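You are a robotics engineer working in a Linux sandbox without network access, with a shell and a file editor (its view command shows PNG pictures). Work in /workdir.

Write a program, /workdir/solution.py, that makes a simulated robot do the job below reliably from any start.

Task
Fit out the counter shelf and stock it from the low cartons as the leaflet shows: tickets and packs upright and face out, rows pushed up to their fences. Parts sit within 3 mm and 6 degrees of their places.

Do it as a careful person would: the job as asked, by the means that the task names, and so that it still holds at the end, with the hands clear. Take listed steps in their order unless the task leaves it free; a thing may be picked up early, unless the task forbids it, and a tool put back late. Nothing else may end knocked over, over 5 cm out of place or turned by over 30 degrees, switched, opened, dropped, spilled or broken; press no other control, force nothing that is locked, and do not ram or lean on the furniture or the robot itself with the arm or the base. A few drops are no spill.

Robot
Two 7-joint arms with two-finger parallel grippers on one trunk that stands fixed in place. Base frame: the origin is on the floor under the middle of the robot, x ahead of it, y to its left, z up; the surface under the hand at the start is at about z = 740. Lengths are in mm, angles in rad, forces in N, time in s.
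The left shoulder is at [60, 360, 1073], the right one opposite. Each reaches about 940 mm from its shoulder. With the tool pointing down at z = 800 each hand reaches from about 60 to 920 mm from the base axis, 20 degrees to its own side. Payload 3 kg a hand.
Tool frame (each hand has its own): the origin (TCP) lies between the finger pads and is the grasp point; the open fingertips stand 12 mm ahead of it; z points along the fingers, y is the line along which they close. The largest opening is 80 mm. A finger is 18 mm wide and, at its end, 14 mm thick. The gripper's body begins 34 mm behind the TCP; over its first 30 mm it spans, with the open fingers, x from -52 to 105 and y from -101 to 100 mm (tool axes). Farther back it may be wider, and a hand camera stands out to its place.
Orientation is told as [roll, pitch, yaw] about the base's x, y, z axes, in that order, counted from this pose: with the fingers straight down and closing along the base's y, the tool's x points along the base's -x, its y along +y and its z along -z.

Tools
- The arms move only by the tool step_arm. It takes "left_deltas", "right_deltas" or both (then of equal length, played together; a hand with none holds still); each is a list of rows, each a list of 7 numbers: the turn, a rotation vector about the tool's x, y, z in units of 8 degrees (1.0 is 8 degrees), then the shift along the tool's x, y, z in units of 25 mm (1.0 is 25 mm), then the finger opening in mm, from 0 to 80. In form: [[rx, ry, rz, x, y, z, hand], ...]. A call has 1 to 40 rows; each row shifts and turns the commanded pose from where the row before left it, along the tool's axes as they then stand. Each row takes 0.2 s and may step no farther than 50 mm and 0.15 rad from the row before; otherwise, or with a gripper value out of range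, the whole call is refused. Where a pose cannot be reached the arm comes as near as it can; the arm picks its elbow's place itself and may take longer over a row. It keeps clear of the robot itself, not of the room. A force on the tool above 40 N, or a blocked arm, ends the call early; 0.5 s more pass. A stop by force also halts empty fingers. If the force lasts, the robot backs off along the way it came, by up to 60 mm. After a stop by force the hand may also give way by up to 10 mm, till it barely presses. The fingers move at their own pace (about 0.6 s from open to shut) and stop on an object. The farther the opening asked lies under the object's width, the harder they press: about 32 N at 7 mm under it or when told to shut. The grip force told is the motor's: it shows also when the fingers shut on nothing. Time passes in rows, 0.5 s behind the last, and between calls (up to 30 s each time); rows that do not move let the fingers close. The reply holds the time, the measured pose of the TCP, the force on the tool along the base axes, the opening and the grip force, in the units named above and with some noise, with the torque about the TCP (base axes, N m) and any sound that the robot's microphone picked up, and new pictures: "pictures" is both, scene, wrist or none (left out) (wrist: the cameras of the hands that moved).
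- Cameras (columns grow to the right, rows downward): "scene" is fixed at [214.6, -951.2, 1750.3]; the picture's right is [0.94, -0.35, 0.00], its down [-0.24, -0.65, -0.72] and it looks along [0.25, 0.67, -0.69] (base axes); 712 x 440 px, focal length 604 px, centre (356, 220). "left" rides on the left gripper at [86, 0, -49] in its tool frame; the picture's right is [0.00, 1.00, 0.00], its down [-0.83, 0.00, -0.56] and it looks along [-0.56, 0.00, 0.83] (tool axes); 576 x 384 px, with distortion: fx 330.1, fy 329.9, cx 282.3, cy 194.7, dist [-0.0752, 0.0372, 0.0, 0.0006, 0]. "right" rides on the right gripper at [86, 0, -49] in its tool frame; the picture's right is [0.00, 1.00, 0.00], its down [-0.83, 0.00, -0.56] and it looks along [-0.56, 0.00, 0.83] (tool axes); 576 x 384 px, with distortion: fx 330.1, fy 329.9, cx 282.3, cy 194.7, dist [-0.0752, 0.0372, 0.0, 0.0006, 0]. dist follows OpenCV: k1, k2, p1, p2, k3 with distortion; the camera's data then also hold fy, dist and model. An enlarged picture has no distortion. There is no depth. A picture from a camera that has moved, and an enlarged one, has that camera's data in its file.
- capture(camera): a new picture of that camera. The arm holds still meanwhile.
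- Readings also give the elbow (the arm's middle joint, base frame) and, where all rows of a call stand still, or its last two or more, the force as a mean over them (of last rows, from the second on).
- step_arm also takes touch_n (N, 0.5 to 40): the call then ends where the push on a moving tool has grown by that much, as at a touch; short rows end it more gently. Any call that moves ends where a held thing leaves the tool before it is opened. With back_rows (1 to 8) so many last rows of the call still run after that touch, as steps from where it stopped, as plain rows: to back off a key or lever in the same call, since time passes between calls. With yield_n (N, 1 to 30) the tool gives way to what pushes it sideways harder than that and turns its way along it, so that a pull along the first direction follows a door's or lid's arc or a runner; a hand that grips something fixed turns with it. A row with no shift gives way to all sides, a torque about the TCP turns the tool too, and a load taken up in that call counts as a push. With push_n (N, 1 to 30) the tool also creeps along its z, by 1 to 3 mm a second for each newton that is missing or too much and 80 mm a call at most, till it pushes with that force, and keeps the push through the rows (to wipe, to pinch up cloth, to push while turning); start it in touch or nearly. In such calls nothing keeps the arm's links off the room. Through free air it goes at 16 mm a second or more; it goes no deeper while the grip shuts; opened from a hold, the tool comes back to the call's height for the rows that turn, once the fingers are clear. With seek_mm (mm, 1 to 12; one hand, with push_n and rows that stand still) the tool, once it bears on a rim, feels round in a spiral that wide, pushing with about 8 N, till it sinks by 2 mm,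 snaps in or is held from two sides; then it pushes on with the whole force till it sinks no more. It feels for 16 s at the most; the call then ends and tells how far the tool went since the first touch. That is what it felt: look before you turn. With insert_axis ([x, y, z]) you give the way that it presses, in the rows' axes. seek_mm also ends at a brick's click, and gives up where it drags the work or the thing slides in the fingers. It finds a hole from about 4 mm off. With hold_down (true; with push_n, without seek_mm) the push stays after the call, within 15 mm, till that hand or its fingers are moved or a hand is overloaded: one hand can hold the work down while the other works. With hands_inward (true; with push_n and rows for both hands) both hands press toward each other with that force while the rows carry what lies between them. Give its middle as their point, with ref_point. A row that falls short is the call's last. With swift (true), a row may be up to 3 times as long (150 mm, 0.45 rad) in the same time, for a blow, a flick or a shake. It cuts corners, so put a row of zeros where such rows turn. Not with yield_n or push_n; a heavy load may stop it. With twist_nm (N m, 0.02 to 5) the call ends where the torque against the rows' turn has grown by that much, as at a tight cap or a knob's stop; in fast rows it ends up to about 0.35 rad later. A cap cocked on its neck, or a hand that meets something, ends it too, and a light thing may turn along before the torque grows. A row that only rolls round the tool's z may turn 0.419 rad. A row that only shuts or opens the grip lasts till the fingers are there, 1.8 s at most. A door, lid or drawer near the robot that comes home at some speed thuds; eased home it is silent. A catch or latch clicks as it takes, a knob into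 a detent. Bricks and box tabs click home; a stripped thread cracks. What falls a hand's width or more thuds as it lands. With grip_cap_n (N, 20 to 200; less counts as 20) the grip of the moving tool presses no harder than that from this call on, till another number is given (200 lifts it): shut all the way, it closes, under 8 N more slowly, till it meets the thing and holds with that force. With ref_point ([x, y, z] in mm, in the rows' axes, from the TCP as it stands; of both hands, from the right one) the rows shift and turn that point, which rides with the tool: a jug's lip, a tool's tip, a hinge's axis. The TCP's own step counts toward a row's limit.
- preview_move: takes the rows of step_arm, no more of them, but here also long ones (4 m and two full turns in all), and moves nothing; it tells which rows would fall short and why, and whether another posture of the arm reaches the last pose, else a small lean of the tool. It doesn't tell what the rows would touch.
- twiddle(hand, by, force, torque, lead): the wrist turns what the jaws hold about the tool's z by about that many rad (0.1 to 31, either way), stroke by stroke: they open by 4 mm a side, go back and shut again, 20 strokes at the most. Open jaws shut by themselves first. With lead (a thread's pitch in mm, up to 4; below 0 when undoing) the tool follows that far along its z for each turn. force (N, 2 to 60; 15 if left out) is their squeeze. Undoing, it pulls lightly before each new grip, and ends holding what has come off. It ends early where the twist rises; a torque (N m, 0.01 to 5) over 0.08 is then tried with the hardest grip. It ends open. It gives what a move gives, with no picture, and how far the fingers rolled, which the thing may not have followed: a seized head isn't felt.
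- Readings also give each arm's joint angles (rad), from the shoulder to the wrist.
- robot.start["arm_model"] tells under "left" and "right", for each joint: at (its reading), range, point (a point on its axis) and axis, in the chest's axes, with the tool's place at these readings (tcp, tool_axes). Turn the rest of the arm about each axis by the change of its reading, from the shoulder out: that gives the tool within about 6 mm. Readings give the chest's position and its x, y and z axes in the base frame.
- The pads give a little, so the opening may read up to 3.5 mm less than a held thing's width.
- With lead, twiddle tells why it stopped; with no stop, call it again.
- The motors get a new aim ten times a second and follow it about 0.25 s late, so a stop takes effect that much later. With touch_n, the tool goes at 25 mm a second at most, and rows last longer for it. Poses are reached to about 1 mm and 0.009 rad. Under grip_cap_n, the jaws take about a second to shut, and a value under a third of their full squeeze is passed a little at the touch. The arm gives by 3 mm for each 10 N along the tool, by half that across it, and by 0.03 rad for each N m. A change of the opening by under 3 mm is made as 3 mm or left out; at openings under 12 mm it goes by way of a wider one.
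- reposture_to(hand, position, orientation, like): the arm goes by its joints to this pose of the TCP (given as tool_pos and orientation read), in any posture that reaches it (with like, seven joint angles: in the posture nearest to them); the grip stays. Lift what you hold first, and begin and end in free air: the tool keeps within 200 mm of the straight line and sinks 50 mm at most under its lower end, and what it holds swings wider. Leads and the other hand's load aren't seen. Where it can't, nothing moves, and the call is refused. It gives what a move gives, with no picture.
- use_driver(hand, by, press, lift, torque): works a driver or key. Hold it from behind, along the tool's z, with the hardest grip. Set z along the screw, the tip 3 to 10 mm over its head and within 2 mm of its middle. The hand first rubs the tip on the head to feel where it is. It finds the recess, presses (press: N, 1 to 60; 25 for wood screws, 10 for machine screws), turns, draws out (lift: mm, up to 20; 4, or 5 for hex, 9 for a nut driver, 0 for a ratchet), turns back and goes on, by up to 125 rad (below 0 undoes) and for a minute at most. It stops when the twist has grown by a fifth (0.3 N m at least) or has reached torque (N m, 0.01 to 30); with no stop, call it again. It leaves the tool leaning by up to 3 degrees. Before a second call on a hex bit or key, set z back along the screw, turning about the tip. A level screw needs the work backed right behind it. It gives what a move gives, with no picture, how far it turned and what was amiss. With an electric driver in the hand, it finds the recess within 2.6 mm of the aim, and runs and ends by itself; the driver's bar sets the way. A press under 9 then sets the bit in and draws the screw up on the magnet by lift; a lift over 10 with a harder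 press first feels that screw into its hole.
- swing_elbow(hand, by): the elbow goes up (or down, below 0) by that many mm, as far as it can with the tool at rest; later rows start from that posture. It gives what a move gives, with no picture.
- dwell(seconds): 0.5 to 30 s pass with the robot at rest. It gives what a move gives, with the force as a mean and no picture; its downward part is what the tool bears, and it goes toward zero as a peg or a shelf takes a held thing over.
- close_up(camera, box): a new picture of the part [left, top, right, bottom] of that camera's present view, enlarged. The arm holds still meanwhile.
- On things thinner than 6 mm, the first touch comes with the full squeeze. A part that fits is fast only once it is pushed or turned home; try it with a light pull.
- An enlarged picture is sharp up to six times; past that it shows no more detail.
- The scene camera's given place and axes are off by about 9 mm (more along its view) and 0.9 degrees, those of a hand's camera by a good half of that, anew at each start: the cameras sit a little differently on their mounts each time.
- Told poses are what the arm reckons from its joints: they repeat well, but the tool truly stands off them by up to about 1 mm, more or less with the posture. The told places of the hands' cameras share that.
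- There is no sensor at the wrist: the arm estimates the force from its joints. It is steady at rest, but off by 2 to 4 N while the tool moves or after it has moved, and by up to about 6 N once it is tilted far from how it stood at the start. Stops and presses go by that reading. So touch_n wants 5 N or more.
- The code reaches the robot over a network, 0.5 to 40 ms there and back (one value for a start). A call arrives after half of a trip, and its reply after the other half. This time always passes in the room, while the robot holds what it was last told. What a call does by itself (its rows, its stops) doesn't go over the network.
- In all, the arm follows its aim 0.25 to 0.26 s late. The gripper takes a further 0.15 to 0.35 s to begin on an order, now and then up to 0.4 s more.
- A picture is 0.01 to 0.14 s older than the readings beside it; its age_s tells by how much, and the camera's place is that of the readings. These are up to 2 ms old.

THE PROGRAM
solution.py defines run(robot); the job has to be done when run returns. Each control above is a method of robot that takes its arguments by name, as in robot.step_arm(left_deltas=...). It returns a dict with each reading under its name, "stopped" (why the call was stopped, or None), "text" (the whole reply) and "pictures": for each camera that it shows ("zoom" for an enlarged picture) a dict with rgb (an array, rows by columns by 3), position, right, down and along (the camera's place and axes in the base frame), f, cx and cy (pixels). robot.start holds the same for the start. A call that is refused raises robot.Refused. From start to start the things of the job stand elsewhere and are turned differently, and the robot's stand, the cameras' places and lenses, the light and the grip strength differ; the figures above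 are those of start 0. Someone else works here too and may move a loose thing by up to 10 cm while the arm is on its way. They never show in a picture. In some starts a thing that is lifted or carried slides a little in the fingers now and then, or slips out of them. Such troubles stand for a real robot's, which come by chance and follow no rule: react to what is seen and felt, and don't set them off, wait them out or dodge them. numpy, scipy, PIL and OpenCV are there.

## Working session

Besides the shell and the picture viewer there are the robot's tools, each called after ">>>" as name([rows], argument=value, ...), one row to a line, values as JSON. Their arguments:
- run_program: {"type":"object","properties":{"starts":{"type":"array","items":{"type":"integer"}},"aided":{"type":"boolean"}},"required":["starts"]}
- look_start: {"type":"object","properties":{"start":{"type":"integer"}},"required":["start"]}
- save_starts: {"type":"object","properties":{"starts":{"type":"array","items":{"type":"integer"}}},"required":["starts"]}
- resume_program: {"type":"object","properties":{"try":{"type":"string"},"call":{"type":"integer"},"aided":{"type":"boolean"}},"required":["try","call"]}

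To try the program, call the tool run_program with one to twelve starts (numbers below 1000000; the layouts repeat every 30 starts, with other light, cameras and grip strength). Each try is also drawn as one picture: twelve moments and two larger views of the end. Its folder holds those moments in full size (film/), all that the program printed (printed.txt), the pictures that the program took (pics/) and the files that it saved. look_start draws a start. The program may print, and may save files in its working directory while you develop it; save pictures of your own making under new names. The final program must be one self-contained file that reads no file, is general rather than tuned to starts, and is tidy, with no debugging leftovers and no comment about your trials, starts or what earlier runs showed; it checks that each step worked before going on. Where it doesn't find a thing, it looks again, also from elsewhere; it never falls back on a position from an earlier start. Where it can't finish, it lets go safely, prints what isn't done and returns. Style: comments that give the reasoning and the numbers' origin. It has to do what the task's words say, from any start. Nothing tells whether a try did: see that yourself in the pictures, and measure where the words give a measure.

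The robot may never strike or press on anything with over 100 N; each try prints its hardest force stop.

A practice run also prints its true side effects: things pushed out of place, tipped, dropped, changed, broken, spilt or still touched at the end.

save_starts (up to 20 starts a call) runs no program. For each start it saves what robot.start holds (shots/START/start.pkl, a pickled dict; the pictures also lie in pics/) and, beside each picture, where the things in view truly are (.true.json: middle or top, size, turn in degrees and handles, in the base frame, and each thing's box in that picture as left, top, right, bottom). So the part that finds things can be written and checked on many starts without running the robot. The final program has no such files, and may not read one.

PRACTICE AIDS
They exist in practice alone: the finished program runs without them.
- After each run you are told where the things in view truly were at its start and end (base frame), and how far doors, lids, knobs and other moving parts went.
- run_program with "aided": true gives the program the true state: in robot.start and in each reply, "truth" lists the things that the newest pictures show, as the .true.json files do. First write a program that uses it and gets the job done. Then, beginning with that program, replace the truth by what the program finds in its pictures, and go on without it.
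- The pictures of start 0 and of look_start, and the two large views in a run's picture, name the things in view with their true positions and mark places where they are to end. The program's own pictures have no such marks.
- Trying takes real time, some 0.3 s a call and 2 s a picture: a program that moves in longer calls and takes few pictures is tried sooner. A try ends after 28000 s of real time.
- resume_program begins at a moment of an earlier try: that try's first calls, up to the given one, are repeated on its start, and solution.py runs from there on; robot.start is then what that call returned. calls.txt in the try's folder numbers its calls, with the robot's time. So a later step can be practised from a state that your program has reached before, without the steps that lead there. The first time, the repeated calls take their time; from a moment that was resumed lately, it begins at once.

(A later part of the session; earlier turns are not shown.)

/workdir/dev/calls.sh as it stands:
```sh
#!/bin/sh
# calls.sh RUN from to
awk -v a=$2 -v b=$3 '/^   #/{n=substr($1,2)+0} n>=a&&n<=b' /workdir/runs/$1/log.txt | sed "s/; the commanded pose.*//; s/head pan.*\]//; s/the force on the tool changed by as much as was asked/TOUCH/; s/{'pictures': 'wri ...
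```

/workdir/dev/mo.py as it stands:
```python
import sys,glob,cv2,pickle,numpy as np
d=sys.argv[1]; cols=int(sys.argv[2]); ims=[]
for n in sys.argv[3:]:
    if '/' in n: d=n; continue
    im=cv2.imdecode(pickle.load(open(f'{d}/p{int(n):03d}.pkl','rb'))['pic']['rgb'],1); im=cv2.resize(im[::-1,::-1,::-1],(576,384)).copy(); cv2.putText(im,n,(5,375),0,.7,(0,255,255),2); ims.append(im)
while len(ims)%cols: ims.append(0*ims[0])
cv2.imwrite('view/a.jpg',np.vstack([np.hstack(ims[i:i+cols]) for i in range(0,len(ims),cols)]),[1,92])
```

```bash
cd /workdir && dev/calls.sh 021_start46 518 528 200; dev/calls.sh 021_start30 274 281 170; python3 dev/mo.py runs/021_start46 3 530 runs/021_start39 87 97
```

```text
#518 t1105.7 r n1 [541.7,-233.5,898.6] [0.005,0.599,1.627] F[-0.6,-0.7,0.5] w80.0/80 g0.0 PIC 
see lavender pack 518 0.49 [ 554.89 -281.28  830.  ] 1.7 None
#519 t1110.0 r n7 [554.6,-281.6,885.0] [-0.001,0.005,1.604] F[-0.4,0.5,1.0] w40.0/39 g0.0  
#520 t1113.0 r n2 [555.0,-281.9,822.4] [-0.001,0.005,1.604] F[0.4,-1.0,0.9] w40.0/39 g0.1 {'touch_n': 8} 
#521 t1115.0 r n2 [555.1,-281.9,822.5] [-0.002,-0.003,1.604] F[0.3,-0.8,0.9] w29.8/0 g18.1 {'grip_cap_n': 20} 
#522 t1116.3 r n4 [554.7,-282.3,836.8] [0.0,-0.003,1.604] F[0.4,-0.5,-0.5] w29.8/0 g17.6  
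#523 t1117.8 r n5 [553.9,-281.8,947.1] [0.0,-0.002,1.604] F[-1.2,-0.2,-0.6] w29.8/0 g18.4  
#524 t1120.4 r n10 [593.3,-78.9,946.9] [0.213,0.004,1.573] F[0.0,-0.6,-1.1] w29.8/0 g18.3  
#525 t1124.4 r n3 [590.4,-79.6,860.5] [0.231,0.005,1.573] F[0.0,-1.0,-0.5] w29.8/0 g17.9 {'touch_n': 7} 
#526 t1127.0 r n10 [590.3,-79.0,846.1] [0.227,-0.003,1.572] F[-0.5,-0.7,-0.4] w29.8/0 g18.9 {'touch_n': 5.5} stopped in row 10 (right hand): TOUCH
touch [0.2  0.22 0.68]
#527 t1128.6 r n2 [590.3,-79.5,846.5] [0.227,-0.003,1.572] F[-0.9,-1.0,2.9] w34.8/33 g0.0  
#528 t1130.5 r n7 [589.4,-79.5,888.1] [0.227,-0.003,1.572] F[0.0,-0.5,0.4] w31.9/33 g0.0  
#274 t547.1 r n2 [486.0,-386.2,806.3] [-0.003,-0.002,1.58] F[-0.2,0.4,-1.0] w47.8/48 g0.1  
#275 t549.0 r n7 [485.8,-386.3,848.4] [-0.003,-0.002,1.58] F[-1.2,0.1,-2.5] w47.8/48 g0.1  
===== travel pack [54.0,130.0]
#276 t551.2 r n8 [485.1,-311.7,883.3] [0.005,0.595,1.578] F[0.1,-1.6,0.9] w79.8/80 g0.1  
#277 t551.9 r n1 [485.0,-312.0,883.1] [0.007,0.593,1.58] F[0.5,-1.7,0.5] w79.8/80 g0.0 PIC 
see travel pack 277 0.6 [ 486.59 -353.47  808.  ] 0.6 err [0.59 0.53 0.  ] yaw 0.0 tilt 0
#278 t555.5 r n7 [486.4,-386.6,863.1] [0.002,0.0,1.587] F[-0.7,0.7,0.4] w44.8/45 g0.0  
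#279 t558.8 r n2 [486.1,-386.7,802.8] [-0.005,-0.004,1.578] F[-1.5,0.1,2.9] w44.5/45 g0.2 {'touch_n': 8} stopped in row 2 (right hand): TOUCH
#280 t560.3 r n2 [486.4,-386.5,802.8] [-0.007,-0.003,1.578] F[-1.1,0.8,2.6] w35.8/0 g18.0 {'grip_cap_n': 20} 
#281 t561.7 r n4 [486.1,-386.9,817.4] [-0.005,-0.002,1.578] F[-0.1,-0.9,-3.2] w35.8/0 g17.7  
```

View /workdir/view/a.jpg

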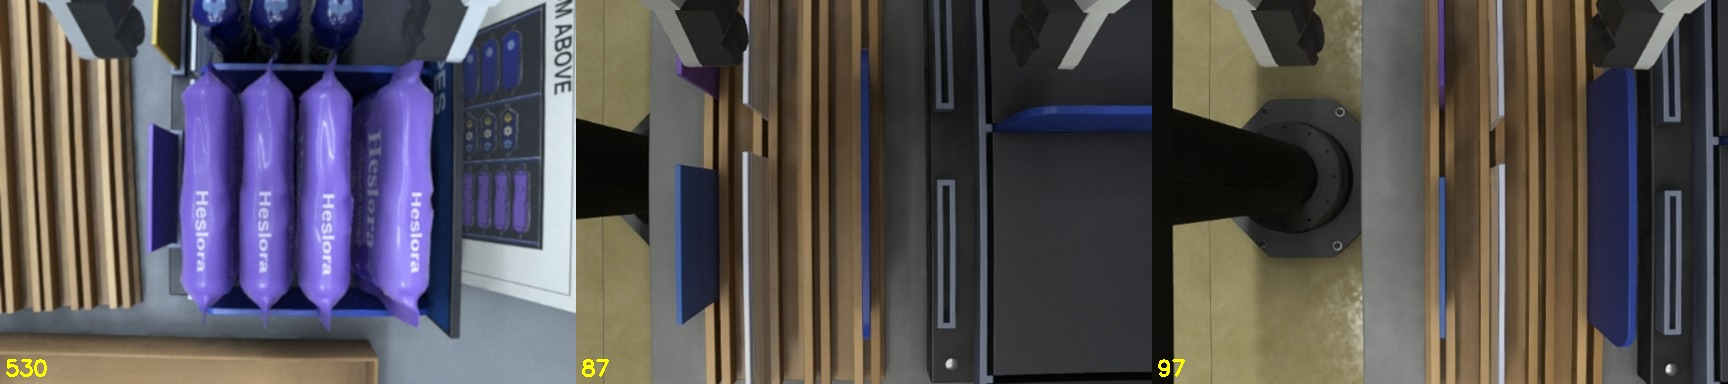

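```bash
cd /workdir && ls . src dev runs && cat build.sh && cat src/10_base.py
```

```text
.:
__pycache__
build.sh
dev
pics
runs
shots
solution.py
src
start0
view

dev:
ba0.py
ba1.py
base.py
calls.sh
chk.py
debug.py
ev1.py
ev2.py
exp1.py
exp2.py
exp3.py
exp4.py
exp5.py
exp6.py
exp7.py
geo.py
ik.py
last.py
load.py
m2.py
mo.py
mont.py
moved.py
quad.py
resume.py
src_v1
x.sh

runs:
002_start1
004_start0
005_start0
006_start4
007_start11
007_start16
007_start20
008_start4
009_start4
010_start4
011_start4
012_start4
013_start4
014_start0
014_start1
014_start11
014_start16
014_start2
014_start20
014_start3
014_start5
015_start16
016_start16
017_start11
017_start20
017_start31
017_start48
017_start62
017_start65
018_start48
019_start48
020_start11
020_start16
020_start20
020_start30
020_start4
020_start40
021_start20
021_start30
021_start36
021_start37
021_start38
021_start39
021_start4
021_start40
021_start41
021_start46

src:
10_base.py
20_shelf.py
30_things.py
40_handling.py
60_job.py
#!/bin/sh
# ./build.sh [debug]
cd /workdir; if [ -n "$1" ]; then cat src/*.py dev/debug.py > solution.py; else cat src/*.py > solution.py; fi; python3 -m py_compile solution.py
from collections import namedtuple

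import cv2
import numpy as np
from scipy.ndimage import gaussian_filter, gaussian_filter1d, map_coordinates
from scipy.optimize import least_squares, minimize
from scipy.spatial.transform import Rotation

# ---------------------------------------------------------------- geometry

UP = np.array([0.0, 0.0, 1.0])


class Frame:
    """A rigid placement: an origin, and a matrix whose columns are its axes."""

    def __init__(self, origin=(0, 0, 0), axes=None):
        self.origin = np.array(origin, float)
        self.axes = np.eye(3) if axes is None else np.array(axes, float)

    @staticmethod
    def at(x=0.0, y=0.0, z=0.0, yaw=0.0, pitch=0.0, roll=0.0):
        return Frame((x, y, z), Rotation.from_euler("xyz", [roll, pitch, yaw]).as_matrix())

    @staticmethod
    def twist(six):
        """From a shift and a rotation vector."""
        return Frame(six[:3], Rotation.from_rotvec(six[3:]).as_matrix())

    def __matmul__(self, other):
        return Frame(self(other.origin), self.axes @ other.axes)

    def __call__(self, points):
        return np.asarray(points, float) @ self.axes.T + self.origin

    def inverse(self):
        return Frame(-self.origin @ self.axes, self.axes.T)

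    def shifted(self, by):
        return Frame(self.origin + by, self.axes)

    def at_height(self, z):
        return Frame([*self.origin[:2], z], self.axes)

    @property
    def yaw(self):
        return np.arctan2(self.axes[1, 0], self.axes[0, 0])


def wrap(angle, period=2 * np.pi):
    return (angle + period / 2) % period - period / 2


def unit(vectors):
    return vectors / (np.linalg.norm(vectors, axis=-1, keepdims=True) + 1e-12)


def hidden(eye, points, boxes):
    """Which points lie behind one of the boxes (frame, half sizes), seen from the eye."""
    behind = np.zeros(len(points), bool)
    for frame, half in boxes:
        into = frame.inverse()
        start = into(eye)
        way = into(points) - start + 1e-9
        a, b = (-np.array(half) - start) / way, (np.array(half) - start) / way
        enter, leave = np.minimum(a, b).max(1), np.maximum(a, b).min(1)
        behind |= (enter < leave) & (enter < 1) & (leave > 0)
    return behind


class Trouble(Exception):
    """A step did not work out; the text says how."""


class Astray(Trouble):
    """A thing has left the hand or its place, and lies somewhere near this point."""

    def __init__(self, text, near):
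        super().__init__(text)
        self.near = near


# ---------------------------------------------------------------- the robot

FINGERS_DOWN = Frame(axes=np.diag([-1.0, 1.0, -1.0]))   # the tool at roll = pitch = yaw = 0
CAMERA_LEAN = 0.5975                                     # of the hand camera, toward the fingers
CAMERA = Frame([86, 0, -49], np.transpose([[0, 1, 0],
                                           [-np.cos(CAMERA_LEAN), 0, -np.sin(CAMERA_LEAN)],
                                           [-np.sin(CAMERA_LEAN), 0, np.cos(CAMERA_LEAN)]]))
ROW_MM, ROW_RAD, MAX_ROWS = 45.0, 0.14, 40               # a little under step_arm's limits
WRIST_BACK, WRIST_ASIDE = 207.0, 88.0                    # the wrist's middle, from the TCP
WRIST_SPAN = (222.0, 712.0)                              # from the shoulder, inside the elbow's stops
NEAR, REACH = 312.0, 795.0                               # the same for the TCP with the fingers down
ELBOW_UP = (0.0, -0.4, 0.0, 2.6, 0.0, 0.9, -0.8)
TRUNK_X = 290.0                                          # the wrist stays this far ahead of the trunk
CLEAR_Z = 900.0                                          # an empty hand passes over everything


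def hand(x, y, z, yaw=0.0, pitch=0.0, roll=0.0):
    """A tool pose, with its angles counted as the robot tells them."""
    return Frame.at(x, y, z, yaw, pitch, roll) @ FINGERS_DOWN


class Picture:
    """A hand camera's picture. Its pose is the told one, corrected by the arm's mount."""

    def __init__(self, data, arm):
        self.arm, self.width = arm, arm.width
        self.rgb = np.asarray(data["rgb"], np.float32)
        self.grey = self.rgb.mean(2)
        axes = np.transpose([data["right"], data["down"], data["along"]])
        self.told = Frame(data["position"], Rotation.from_matrix(axes).as_matrix())
        self.tool = self.told @ CAMERA.inverse()
        self.focal = np.array([data["f"], data.get("fy", data["f"])])
        self.centre = np.array([data["cx"], data["cy"]]) - 0.5   # told from the pixel's corner
        self.dist = data.get("dist", np.zeros(5))
        self.size = np.array(self.grey.shape[::-1])

    @property
    def eye(self):
        return self.told(self.arm.mount[:3])

    def project(self, points, mount=None):
        """Pixels of points; those outside the lens's field land far off the picture."""
        camera = self.told @ Frame.twist(self.arm.mount if mount is None else mount)
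        q = camera.inverse()(points)
        depth = np.maximum(q[..., 2], 1e-3)
        x, y = np.clip(q[..., 0] / depth, -3, 3), np.clip(q[..., 1] / depth, -3, 3)
        k1, k2, p1, p2, k3 = self.dist
        r = np.minimum(x * x + y * y, 2.0)
        bent = np.stack([x * k + 2 * p1 * x * y + p2 * (r + 2 * x * x),
                         y * k + 2 * p2 * x * y + p1 * (r + 2 * y * y)], -1)
        return self.centre + self.focal * bent

    def inside(self, pixels, margin=0):
        return np.all((pixels >= margin) & (pixels <= self.size - 1 - margin), -1)

    def fingers(self):
        """Boxes round this hand's own fingers, which hide what is behind them."""
        return [(self.tool @ Frame([0, side * (self.width / 2 + 16), -12]), (15, 20, 28))
                for side in (-1, 1)]

    def sample(self, image, points):
        """The image's values at a grid of points in the room, and which of them are in view."""
        pixels = self.project(points).astype(np.float32)
        values = cv2.remap(image, pixels[..., 0], pixels[..., 1], cv2.INTER_LINEAR,
                           borderMode=cv2.BORDER_REPLICATE)
        return values, self.inside(pixels)


class Arm:
    """One arm, moved to poses in the base frame."""

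    def __init__(self, robot, name):
        self.robot, self.name = robot, name
        self.side = 1 if name == "left" else -1
        self.shoulder = np.array([60.0, self.side * 360.0, 1073.0])
        self.reply = robot.start
        self.opening = 80.0
        self.mount = np.zeros(6)     # how the camera sits off its told pose
        self.shelf = None            # the shelf's frame as this arm reckons it
        self.load = None             # what the fingers hold
        self.bias = Frame()
        self.picture(robot.start["pictures"][name])

    def read(self, what):
        return np.array(self.reply[f"{self.name}_{what}"], float)

    @property
    def width(self):
        return float(self.read("grip_width"))

    @property
    def force(self):
        return self.read("contact_force")

    @property
    def told(self):
        return hand(*self.read("tool_pos"), *self.read("orientation")[::-1])

    @property
    def pose(self):
        return Frame(self.told.origin + self.bias.origin, self.bias.axes @ self.told.axes)

    def picture(self, data):
        # The tool's readings stand off the camera's by a steady millimetre or so. Everything is
        # measured by camera, so the readings are brought into line with it.
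        picture = Picture(data, self)
        self.bias = Frame(picture.tool.origin - self.told.origin, picture.tool.axes @ self.told.axes.T)
        return picture

    def look(self):
        """A picture after a short rest, since pictures are a little older than their pose."""
        self.step([[0.0] * 6], pictures="wrist")
        return self.picture(self.reply["pictures"][self.name])

    def step(self, rows, **options):
        """Plays rows at the present opening; returns why they were stopped, or None."""
        rows = [[float(v) for v in row] + [float(self.opening)] for row in rows]
        for first in range(0, len(rows), MAX_ROWS):
            deltas = {f"{self.name}_deltas": rows[first:first + MAX_ROWS]}
            self.reply = self.robot.step_arm(**deltas, **options)
            self.check_load()
            if self.reply["stopped"] or "out of reach" in self.reply["text"]:
                break
        return self.reply["stopped"]

    def check_load(self):
        load = self.load
        if load and ("left the tool" in str(self.reply["stopped"]) or self.width < 0.6 * load.width):
            self.load = None
            raise Astray("it slipped out of the fingers", (self.pose @ load.grip.inverse()).origin)

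    def angles(self, pose):
        """Roll, pitch and yaw; the yaw is cut where the wrist's joint has its stop."""
        roll, pitch, yaw = Rotation.from_matrix((pose @ FINGERS_DOWN).axes).as_euler("xyz")
        middle = -self.side * 1.0
        return np.array([roll, pitch, middle + wrap(yaw - middle)])

    def between(self, start, goal, pace=ROW_MM):
        """Poses along the straight line from start to goal, a row apart."""
        angles = self.angles(start)
        shift, turn = goal.origin - start.origin, self.angles(goal) - angles
        count = int(max(np.linalg.norm(shift) / pace, np.abs(turn).sum() / ROW_RAD)) + 1
        return [hand(*(start.origin + share * shift), *(angles + share * turn)[::-1])
                for share in np.arange(1, count + 1) / count]

    def feel(self, *poses, pace=ROW_MM, **options):
        """Moves through the poses, pace mm a row at most; returns whether something stopped it."""
        rows, last = [], self.pose
        for goal in poses:
            for pose in self.between(last, goal, pace):
                step, last = last.inverse() @ pose, pose
                rows.append([*Rotation.from_matrix(step.axes).as_rotvec(degrees=True) / 8,
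                             *step.origin / 25])
        return bool(self.step(rows, **options))

    def move(self, *poses, pace=ROW_MM):
        """Moves through free air, and checks that it got there."""
        if self.feel(*poses, pace=pace):
            raise Trouble(f"the {self.name} arm was stopped: {self.reply['stopped']}")
        if np.linalg.norm(self.pose.origin - poses[-1].origin) > 6:
            raise Trouble(f"the {self.name} arm does not reach {poses[-1].origin.round()}")

    def stretch(self, place):
        """How far out from the shoulder a place lies."""
        return np.linalg.norm((place.origin - self.shoulder)[:2])

    def reaches(self, place):
        """Whether the hand, with its fingers down, can work at a place and above it."""
        return NEAR < self.stretch(place) < REACH

    def excess(self, pose):
        """By how much the wrist would be too far from the shoulder, or (below 0) too near."""
        offset = pose([0, 0, -WRIST_BACK]) - self.shoulder
        x, y, z = offset @ pose.axes
        span = np.hypot(z, np.hypot(x, y) - WRIST_ASIDE)
        return span - np.clip(span, *WRIST_SPAN)

    def awkwardness(self, pose):
        """Roughly how many mm a pose is out of bounds: by the arm's reach, by bringing the wrist
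        near the trunk, or by the wrist's stop."""
        twist = abs(self.angles(pose)[2] + self.side * 1.0)
        return (abs(self.excess(pose)) + max(0, TRUNK_X - pose([0, 0, -WRIST_BACK])[0])
                + 200 * max(0, twist - 2.8))

    def within_reach(self, pose):
        """The pose, moved level to or from the shoulder as far as the arm needs."""
        outward = unit((pose([0, 0, -WRIST_BACK]) - self.shoulder) * [1, 1, 0])
        for _ in range(4):
            pose = pose.shifted(-self.excess(pose) * outward)
        return pose

    def way_to(self, goal, height=CLEAR_Z):
        """The poses of a way that leads up, across at a safe height, and down."""
        up, over = (pose.at_height(max(pose.origin[2], height)) for pose in (self.pose, goal))
        return [*map(self.within_reach, [up, *self.between(up, over)]), goal]

    def take_posture(self, joints):
        """Keeps the tool's pose, with the arm as near to these joint angles as it can be."""
        try:
            self.reply = self.robot.reposture_to(
                hand=self.name, position=self.read("tool_pos").tolist(),
                orientation=self.read("orientation").tolist(), like=list(joints))
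        except self.robot.Refused:
            pass

    def look_down(self, eye, yaw=0.0):
        """A picture straight down from this point, or from as near to it as the arm comes. The
        hand has to lean for that; it leans whichever way keeps the wrist within reach."""
        tilted = [hand(0, 0, 0, yaw - self.side * quarter * np.pi / 2, CAMERA_LEAN) for quarter in (1, 0, 2, -1)]
        goal = self.within_reach(min((pose.shifted(eye - pose(CAMERA(self.mount[:3]))) for pose in tilted),
                                     key=self.awkwardness))
        near = np.linalg.norm(goal.origin - self.pose.origin) < 30
        self.opening = 80.0
        self.move(*([goal] if near else self.way_to(goal)))
        return self.look()

    def grip(self, opening, **options):
        self.opening = opening
        self.step([[0.0] * 6] * 2, **options)
```

```bash
cd /workdir && cat src/20_shelf.py src/30_things.py
```

```text
# ---------------------------------------------------------------- the shelf
# Its frame: the origin is the middle of the deck's front edge, x runs to the back wall and y
# to the left. The sizes are those of the shelf itself, triangulated from hand camera pictures.

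BENCH_Z = 740.0
DECK_Z = 768.0
DECK_DEPTH, SHELF_HALF = 150.0, 213.0
GROOVES, GROOVE_HALF = (204.0, 56.0, -56.0, -204.0), 2.6
LANES = (130.0, 0.0, -130.0)
RAIL = (-8.2, -4.3)                       # the pale front rail; the fences go in just behind it
HOLDER_X, HOLDER_Z = -27.3, -3.0          # middle of a ticket holder's mouth
HOLDER_OUTER, HOLDER_INNER = (5.15, 43.85), (2.1, 40.8)
WALL_HEIGHT = 58.0
PLAN_MM = 2.0                             # size of a pixel in views from above


def shelf_edges():
    """Points along the shelf's sharp top edges, the way from bright to dark at each, and
    whether the wall under that edge is pale, so that it can be mistaken for the top."""
    points, normals, pale = [], [], []

    def rectangle(x0, x1, y0, y1, z, is_pale, sign=1, sides=4):
        for a, b, normal in [((x0, y0), (x0, y1), (-1, 0)), ((x1, y0), (x1, y1), (1, 0)),
                             ((x0, y0), (x1, y0), (0, -1)), ((x0, y1), (x1, y1), (0, 1))][:sides]:
            if a[0] == b[0] == DECK_DEPTH:      # in the back wall's shade
                continue
            count = max(1, int(np.hypot(*np.subtract(a, b)) / 4))
            for point in np.linspace(a, b, count + 2)[1:-1]:
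                points.append([*point, z])
                normals.append([sign * normal[0], sign * normal[1], 0])
                pale.append(is_pale)

    for left, right, lane in zip(GROOVES, GROOVES[1:], LANES):
        span = (right + GROOVE_HALF, left - GROOVE_HALF)
        rectangle(0, DECK_DEPTH, *span, 0, False)
        rectangle(*RAIL, *span, 0, True, sides=2)
        for (dx, dy), sign in ((HOLDER_OUTER, 1), (HOLDER_INNER, -1)):
            rectangle(HOLDER_X - dx, HOLDER_X + dx, lane - dy, lane + dy, HOLDER_Z, True, sign)
    return np.array(points), np.array(normals, float), np.array(pale)


EDGE_POINTS, EDGE_NORMALS, EDGE_PALE = shelf_edges()


def shelf_shade(x, y):
    """The bare shelf's rough brightness from above."""
    shade = np.where((x > -34) & (x < DECK_DEPTH + 6) & (abs(y) < SHELF_HALF), 0.25, 0.5)
    shade[(x > RAIL[1]) & (x < DECK_DEPTH + 6) & (abs(y) < GROOVES[0] + GROOVE_HALF)] = 0.05
    for left, right in zip(GROOVES, GROOVES[1:]):
        shade[(x > 0) & (x < DECK_DEPTH) & (y > right + GROOVE_HALF) & (y < left - GROOVE_HALF)] = 0.33
    shade[(x > RAIL[0]) & (x < RAIL[1]) & (abs(y) < SHELF_HALF)] = 0.75
    for lane in LANES:
        for (dx, dy), value in ((HOLDER_OUTER, 0.75), (HOLDER_INNER, 0.15)):
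            shade[(abs(x - HOLDER_X) < dx) & (abs(y - lane) < dy)] = value
    return shade.astype(np.float32)


def grid(xs, ys, z=0.0):
    x, y = np.meshgrid(xs, ys, indexing="ij")
    return np.stack([x, y, np.full(x.shape, z)], -1)


def band_pass(image):
    return cv2.GaussianBlur(image, (0, 0), 0.8) - cv2.GaussianBlur(image, (0, 0), 3)


def match_shelf(picture, guess, reach, yaws, scales):
    """Slides the shelf's pattern over the picture, laid flat at the deck's height round the
    guess. The scale is searched too, because the camera may sit off along its view.
    Returns the correlation, points of the shelf and the pixels where they are seen."""
    xs = np.arange(-90 - reach, 210 + reach, PLAN_MM)
    ys = np.arange(-260 - reach, 260 + reach, PLAN_MM)
    plan, seen = picture.sample(picture.grey, guess(grid(xs, ys)))
    seen = cv2.erode(seen.astype(np.float32), np.ones((9, 9)))
    plan = np.tanh(band_pass(plan) / 12) * seen
    fine = grid(np.arange(-90.5, 209, 1.0), np.arange(-260.5, 259, 1.0))
    best = (-1.0,)
    for yaw in yaws:
        for scale in scales:
            local = Frame.at(yaw=-yaw)(fine) / scale
            pattern = band_pass(cv2.resize(shelf_shade(local[..., 0], local[..., 1]), None,
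                                           fx=1 / PLAN_MM, fy=1 / PLAN_MM,
                                           interpolation=cv2.INTER_AREA))
            pattern /= np.linalg.norm(pattern)
            _, score, _, (j, i) = cv2.minMaxLoc(cv2.matchTemplate(plan, pattern, cv2.TM_CCORR))
            if score > best[0]:
                best = (score, i, j, yaw, scale, pattern)
    score, i, j, yaw, scale, pattern = best
    window = np.s_[i:i + pattern.shape[0], j:j + pattern.shape[1]]
    score /= np.linalg.norm(plan[window]) * np.linalg.norm(pattern * seen[window]) + 1e-9
    found = guess @ Frame.at(i * PLAN_MM - reach, j * PLAN_MM - reach, 0, yaw)
    points = grid(np.linspace(-30, 140, 6), np.linspace(-200, 200, 11)).reshape(-1, 3)
    pixels = picture.project(found(points * scale))
    keep = picture.inside(pixels)
    return score, points[keep], pixels[keep]


def edge_profiles(picture, image, points, along, outward, reach):
    """The image's slope across modelled edges, reach pixels to either side. Returns the edges'
    pixels, their outward normals in the picture, the offsets and the slopes at them."""
    pixels = picture.project(points)
    tangent = unit(picture.project(points + 0.5 * along) - pixels)
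    normal = tangent[:, ::-1] * [-1, 1]
    normal *= np.sign(np.sum((picture.project(points + 0.5 * outward) - pixels) * normal, 1))[:, None]
    offsets = np.arange(-reach - 3, reach + 3.01, 0.25)
    where = (pixels[:, None, None] + normal[:, None, None] * offsets[:, None, None]
             + tangent[:, None, None] * np.array([-1.0, 0, 1])[:, None])
    profile = map_coordinates(image, [where[..., 1], where[..., 0]], order=1, mode="nearest")
    slope = 4 * gaussian_filter1d(profile.mean(2), 3, axis=1, order=1)
    within = abs(offsets) <= reach
    return pixels, normal, offsets[within], slope[:, within]


def peaks(offsets, values):
    """Each row's highest value and its place between the samples; 0 if it lies at an end."""
    rows, top = np.arange(len(values)), values.argmax(1)
    k = np.clip(top, 1, len(offsets) - 2)
    a, b, c = values[rows, k - 1], values[rows, k], values[rows, k + 1]
    between = np.clip(0.5 * (a - c) / np.minimum(a - 2 * b + c, -1e-9), -1, 1)
    return offsets[k] + between * (offsets[1] - offsets[0]), np.where(top == k, b, 0)


def trace_shelf(picture, shelf, reach, boxes=()):
    """Finds the shelf's edges near where they are expected: (points, pixels, normals)."""
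    points, outward = shelf(EDGE_POINTS), EDGE_NORMALS @ shelf.axes.T
    pixels, normal, offsets, slope = edge_profiles(
        picture, picture.grey, points, np.cross(outward, UP), outward, reach)
    offset, strength = peaks(offsets, -slope)
    # A pale wall that shows only a few pixels wide would blur into the top and shift its edge.
    facing = np.sum((picture.eye - points) * outward, 1) > 0
    wall = abs(np.sum((picture.project(points - 8 * UP) - pixels) * normal, 1))
    good = (picture.inside(pixels, 6) & (strength > 3) & ~(EDGE_PALE & facing & (wall < 5))
            & ~hidden(picture.eye, points, [*picture.fingers(), *boxes]))
    return EDGE_POINTS[good], (pixels + normal * offset[:, None])[good], normal[good]


def tempered(misses, scale):
    """Residuals whose squares give Cauchy's loss, so that false edges count for little."""
    return np.sign(misses) * np.sqrt(np.log1p((misses / scale) ** 2))


MOUNT_SPREAD = np.array([4, 4, 9, 0.008, 0.008, 0.008])   # the stated play of a camera's mount


def fit_mount(arm, misses):
    """Fits the arm's camera mount and its shelf frame so that misses(mount, shelf, bleed)
    vanish. Bleed is how many pixels bright faces spread into dark ones."""
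    def residuals(x):
        return np.concatenate([misses(x[:6], Frame.at(*x[6:10]), x[10]), x[:6] / MOUNT_SPREAD,
                               [(x[8] - DECK_Z) / 0.5, (x[10] - 0.2) / 0.2]])

    start = [*arm.mount, *arm.shelf.origin, arm.shelf.yaw, 0.2]
    x = least_squares(residuals, start, x_scale=[*MOUNT_SPREAD, 4, 4, 4, 0.01, 1]).x
    arm.mount, arm.shelf, arm.bleed = x[:6], Frame.at(*x[6:10]), x[10]


def fit_matches(arm, matches):
    fit_mount(arm, lambda mount, shelf, _: np.concatenate(
        [(picture.project(shelf(points), mount) - pixels).ravel() / 6
         for picture, points, pixels in matches]))


def fit_edges(arm, pictures):
    """Refines mount and shelf on the edges; returns the worst picture's median miss (pixels)."""
    for reach in (5, 3, 2):
        traces = [(picture, *trace_shelf(picture, arm.shelf, reach)) for picture in pictures]

        def misses(mount, shelf, bleed):
            return [np.sum((picture.project(shelf(points), mount) - pixels) * normals, 1) + bleed
                    for picture, points, pixels, normals in traces]

        fit_mount(arm, lambda *x: 0.4 * tempered(np.concatenate(misses(*x)), 0.2 * reach))
    return max(np.median(abs(miss)) if len(miss) > 40 else np.inf
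               for miss in misses(arm.mount, arm.shelf, arm.bleed))


def shelf_in(picture, boxes):
    """The shelf's frame as one close picture shows it. This takes out what the arm's reckoning
    is off by in its present posture."""
    arm, shelf = picture.arm, picture.arm.shelf
    spread = np.array([0.8, 0.8, 0.5, 0.002])
    pivot = Frame(picture.tool.origin)

    def moved(x):
        return pivot @ Frame.at(*x) @ pivot.inverse() @ arm.shelf

    for reach in (5, 2):
        points, pixels, normals = trace_shelf(picture, shelf, reach, boxes)

        def residuals(x):
            miss = np.sum((picture.project(moved(x)(points)) - pixels) * normals, 1) + arm.bleed
            return np.concatenate([0.6 * tempered(miss, 0.25 * reach), x / spread])

        shelf = moved(least_squares(residuals, np.zeros(4), x_scale=spread).x)
    return shelf


def calibrate(arm):
    """Finds the bare shelf, and from views of it at several turns of the wrist finds how the
    hand's camera sits: an error of the mount turns with the hand, the shelf does not."""
    side = arm.side
    for x, y in ((430, 200), (520, 120), (340, 260)):
        arm.move(hand(x, 40 + side * y, 1130, pitch=0.2))
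        picture = arm.look()
        arm.shelf = Frame.at(x + 100, 40, DECK_Z)
        score, *match = match_shelf(picture, arm.shelf, 260, np.radians(np.arange(-12, 13, 1.5)),
                                    np.arange(0.955, 1.05, 0.015))
        if score > 0.35:
            break
    else:
        raise Trouble("the shelf was not found")
    matches = [(picture, *match)]
    fit_matches(arm, matches)
    for view in (hand(0, side * 150, 910, side * 1.1), hand(50, side * 100, 900),
                 hand(-10, side * 110, 910, pitch=0.45), hand(10, side * 60, 880, -side * 1.57)):
        arm.move(arm.shelf.at_height(0) @ view)
        picture = arm.look()
        score, *match = match_shelf(picture, arm.shelf, 30, np.radians([-1.5, -0.75, 0, 0.75, 1.5]),
                                    np.arange(0.955, 1.05, 0.015))
        if score > 0.25:
            matches.append((picture, *match))
            fit_matches(arm, matches)
    if len(matches) < 4 or fit_edges(arm, [match[0] for match in matches]) > 0.6:
        raise Trouble(f"the {arm.name} camera could not be calibrated on the shelf")


# ---------------------------------------------------------------- the loose things
# A thing's frame: the origin is the middle of its top and y runs along it. Its face is toward
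# -x, so that it faces out when it is turned like the shelf.

RACK_Z, CARTON_Z = 746.0, 744.0           # the floors that the things stand on at first
PACK_ROUNDING = 7.0                       # radius of a pack's long edges
PATTERN_MM = 0.5
HALF_TURN = Frame.at(yaw=np.pi)


def bar(half_length, half_width, y=0.0, point=0.0):
    """The outline of a bar along y, with ends that are pointed by so much."""
    half = np.array([[-half_width, half_length], [0, half_length + point], [half_width, half_length]])
    return np.vstack([half, -half]) + [0, y]


def oval(half_length, half_width, y):
    turn = np.linspace(0, 2 * np.pi, 24, endpoint=False)
    return np.transpose([half_width * np.cos(turn), y + half_length * np.sin(turn)])


class Kind:
    """A kind of thing: its size, and the patches (colour, outline) that it shows from above."""

    def __init__(self, name, length, thickness, height, *patches, lettered=False):
        self.name, self.length, self.thickness, self.height = name, length, thickness, height
        self.is_pack, self.lettered = thickness > 10, lettered
        self.end = patches[0][1][:, 1].max()
        self.colours = [colour for colour, _ in patches]
        self.blur = 1.6 if self.is_pack else 1.0
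        half = np.ceil(np.array([thickness, length]) / 2 + 6)
        self.grid = grid(*(np.arange(-h, h + 0.1, PATTERN_MM) for h in half))
        self.kernels = np.dstack([self.kernel(outline + half) for _, outline in patches]) / len(patches)

    def box(self, frame, margin=2.0):
        """The box (frame of its middle, half sizes) round a thing of this kind."""
        return (frame @ Frame([0, 0, -self.height / 2]),
                np.array([self.thickness, self.length, self.height]) / 2 + margin)

    def kernel(self, outline):
        """Weights that answer 1 to a patch of this outline and 0 to an even ground. The ends count
        as much as the long sides, since they alone tell where a thin plate is along its slot."""
        fine = np.zeros(np.multiply(self.grid.shape[:2], 5), np.float32)
        cv2.fillPoly(fine, [np.int32(np.round(outline[:, ::-1] * 5 / PATTERN_MM + 2))], 1.0)
        mask = cv2.resize(fine, None, fx=0.2, fy=0.2, interpolation=cv2.INTER_AREA)
        bends = [gaussian_filter(mask, self.blur / PATTERN_MM, order) for order in ((2, 0), (0, 2))]
        return sum(bend / np.sum(bend * mask) for bend in bends) / 2


# The colours and outlines are as a hand camera sees them from 155 mm straight above. Rounded
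# things look a little smaller from there than they are.
WHITE = (225, 225, 230)
DIVIDER = Kind("divider", 149, 4, 56, ((88, 100, 165), bar(69.3, 2)))
LONG_FENCE = Kind("long fence", 142, 3, 43, (WHITE, bar(71, 1.5)))
SHORT_FENCE = Kind("short fence", 106, 3, 43, (WHITE, bar(53, 1.5)))
BLUE_TICKET = Kind("blue ticket", 80, 3, 51, ((84, 113, 180), bar(40, 1.5)))
YELLOW_TICKET = Kind("yellow ticket", 80, 3, 51, ((238, 214, 108), bar(40, 1.5)))
PURPLE_TICKET = Kind("purple ticket", 80, 3, 51, ((128, 103, 172), bar(40, 1.5)))
TRAVEL = Kind("travel pack", 130, 36, 64, ((37, 47, 147), bar(40, 14.5, point=18)),
              ((175, 192, 225), oval(9, 6, 29.2)))
POCKET = Kind("pocket pack", 100, 34, 66, ((39, 42, 106), bar(27, 14, point=15)),
              ((212, 195, 95), oval(7.5, 6.5, 24.3)), ((228, 228, 220), oval(8, 7, 0)),
              ((165, 190, 230), oval(7.5, 6.5, -23.8)))
LAVENDER = Kind("lavender pack", 136, 30, 86, ((150, 120, 215), bar(45, 12, point=13)),
                ((220, 210, 240), bar(19.3, 2.8, -19.8)), lettered=True)
PACKS = (TRAVEL, POCKET, LAVENDER)
TICKETS = (BLUE_TICKET, YELLOW_TICKET, PURPLE_TICKET)
KINDS = (DIVIDER, LONG_FENCE, SHORT_FENCE, *TICKETS, *PACKS)


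def likeness(rgb, colour):
    """From 0 to 1. Hue counts for more than brightness, which changes with the light."""
    off = np.log(rgb + 8) - np.log(np.float32(colour) + 8)
    brighter = off.mean(-1)
    hue = np.sum((off - brighter[..., None]) ** 2, -1)
    return 1 / (1 + hue / 0.3 ** 2 + (np.minimum(brighter, 0) / 0.9) ** 2
                + (np.maximum(brighter, 0) / 1.6) ** 2) ** 2


def lettering(picture, frame):
    """How much the brightness varies along the right half of a top. Letters make it vary; a
    streak of glare, which is just as white, does not."""
    band = picture.sample(picture.grey, frame(grid(np.arange(-2, 2.1), np.arange(-38, -2, 0.5))))[0]
    return np.mean(abs(gaussian_filter1d(band.mean(0), 1, order=1)))


def ends_show(picture, kind, frame):
    """Whether the colour changes at both ends of a plate, which tells it from a longer one."""
    ys = kind.end * np.array([1, 1, -1, -1]) + [-2, 2, 2, -2]
    shades = np.log(picture.sample(picture.rgb, frame(grid([-0.5, 0, 0.5], ys)))[0].mean(0) + 8)
    return np.linalg.norm(shades[::2] - shades[1::2], axis=1).min() > 0.2


def sightings(picture, kind, guess, reach, turn, count=1):
    """The best matches (score, frame) of a kind's top in a picture taken from above, within
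    reach (along x and y) and turn of the guess, and at its height."""
    maps = np.dstack([likeness(picture.rgb, colour) for colour in kind.colours])
    mm = kind.blur
    half = int(kind.length / 2 / mm) + 8
    xs, ys = (mm * np.arange(-int(r / mm) - half, int(r / mm) + half + 1) for r in reach)
    plan = picture.sample(maps, guess(grid(xs, ys)))[0]
    yaws = np.linspace(-turn, turn, 2 * int(turn * kind.length / (4 * mm)) + 3)
    if kind.is_pack:
        yaws = np.concatenate([yaws, yaws + np.pi])
    square = grid(*[mm * np.arange(-half, half + 1)] * 2)
    scores = []
    for yaw in yaws:
        where = np.float32((Frame.at(yaw=-yaw)(square) - kind.grid[0, 0]) / PATTERN_MM)
        turned = cv2.remap(kind.kernels, where[..., 1], where[..., 0], cv2.INTER_LINEAR)
        scores.append(cv2.matchTemplate(plan, turned, cv2.TM_CCORR))
    best, which = np.max(scores, 0), np.argmax(scores, 0)

    def refined(start):
        def placed(x):
            return start @ Frame.at(x[0], x[1], 0, x[2] / 50)

        fit = minimize(lambda x: -np.vdot(picture.sample(maps, placed(x)(kind.grid))[0], kind.kernels),
                       np.zeros(3), method="Nelder-Mead",
                       options=dict(initial_simplex=0.7 * np.eye(4, 3), xatol=0.03, fatol=1))
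        return -fit.fun, placed(fit.x)

    found = []
    for _ in range(count):
        i, j = np.unravel_index(best.argmax(), best.shape)
        score, frame = refined(guess @ Frame.at(xs[i + half], ys[j + half], 0, yaws[which[i, j]]))
        if kind.lettered and lettering(picture, frame @ HALF_TURN) > lettering(picture, frame):
            score, frame = refined(frame @ HALF_TURN)
        found.append((score, frame))
        di, dj = int((kind.thickness / 2 + 14) / mm), int(0.6 * kind.length / mm)
        best[max(i - di, 0):i + di, max(j - dj, 0):j + dj] = -1
    return sorted(found, key=lambda sighting: -sighting[0])


def genuine(picture, kind, score, frame):
    """Whether a sighting is of this kind, and not of one that looks somewhat like it."""
    if not kind.is_pack:
        return score > 0.28 and ends_show(picture, kind, frame)
    return score > 0.18 and all(
        score > sightings(picture, other, frame.shifted(UP * (other.height - kind.height)),
                          (12, 16), 0.1)[0][0]
        for other in PACKS if other is not kind)
```

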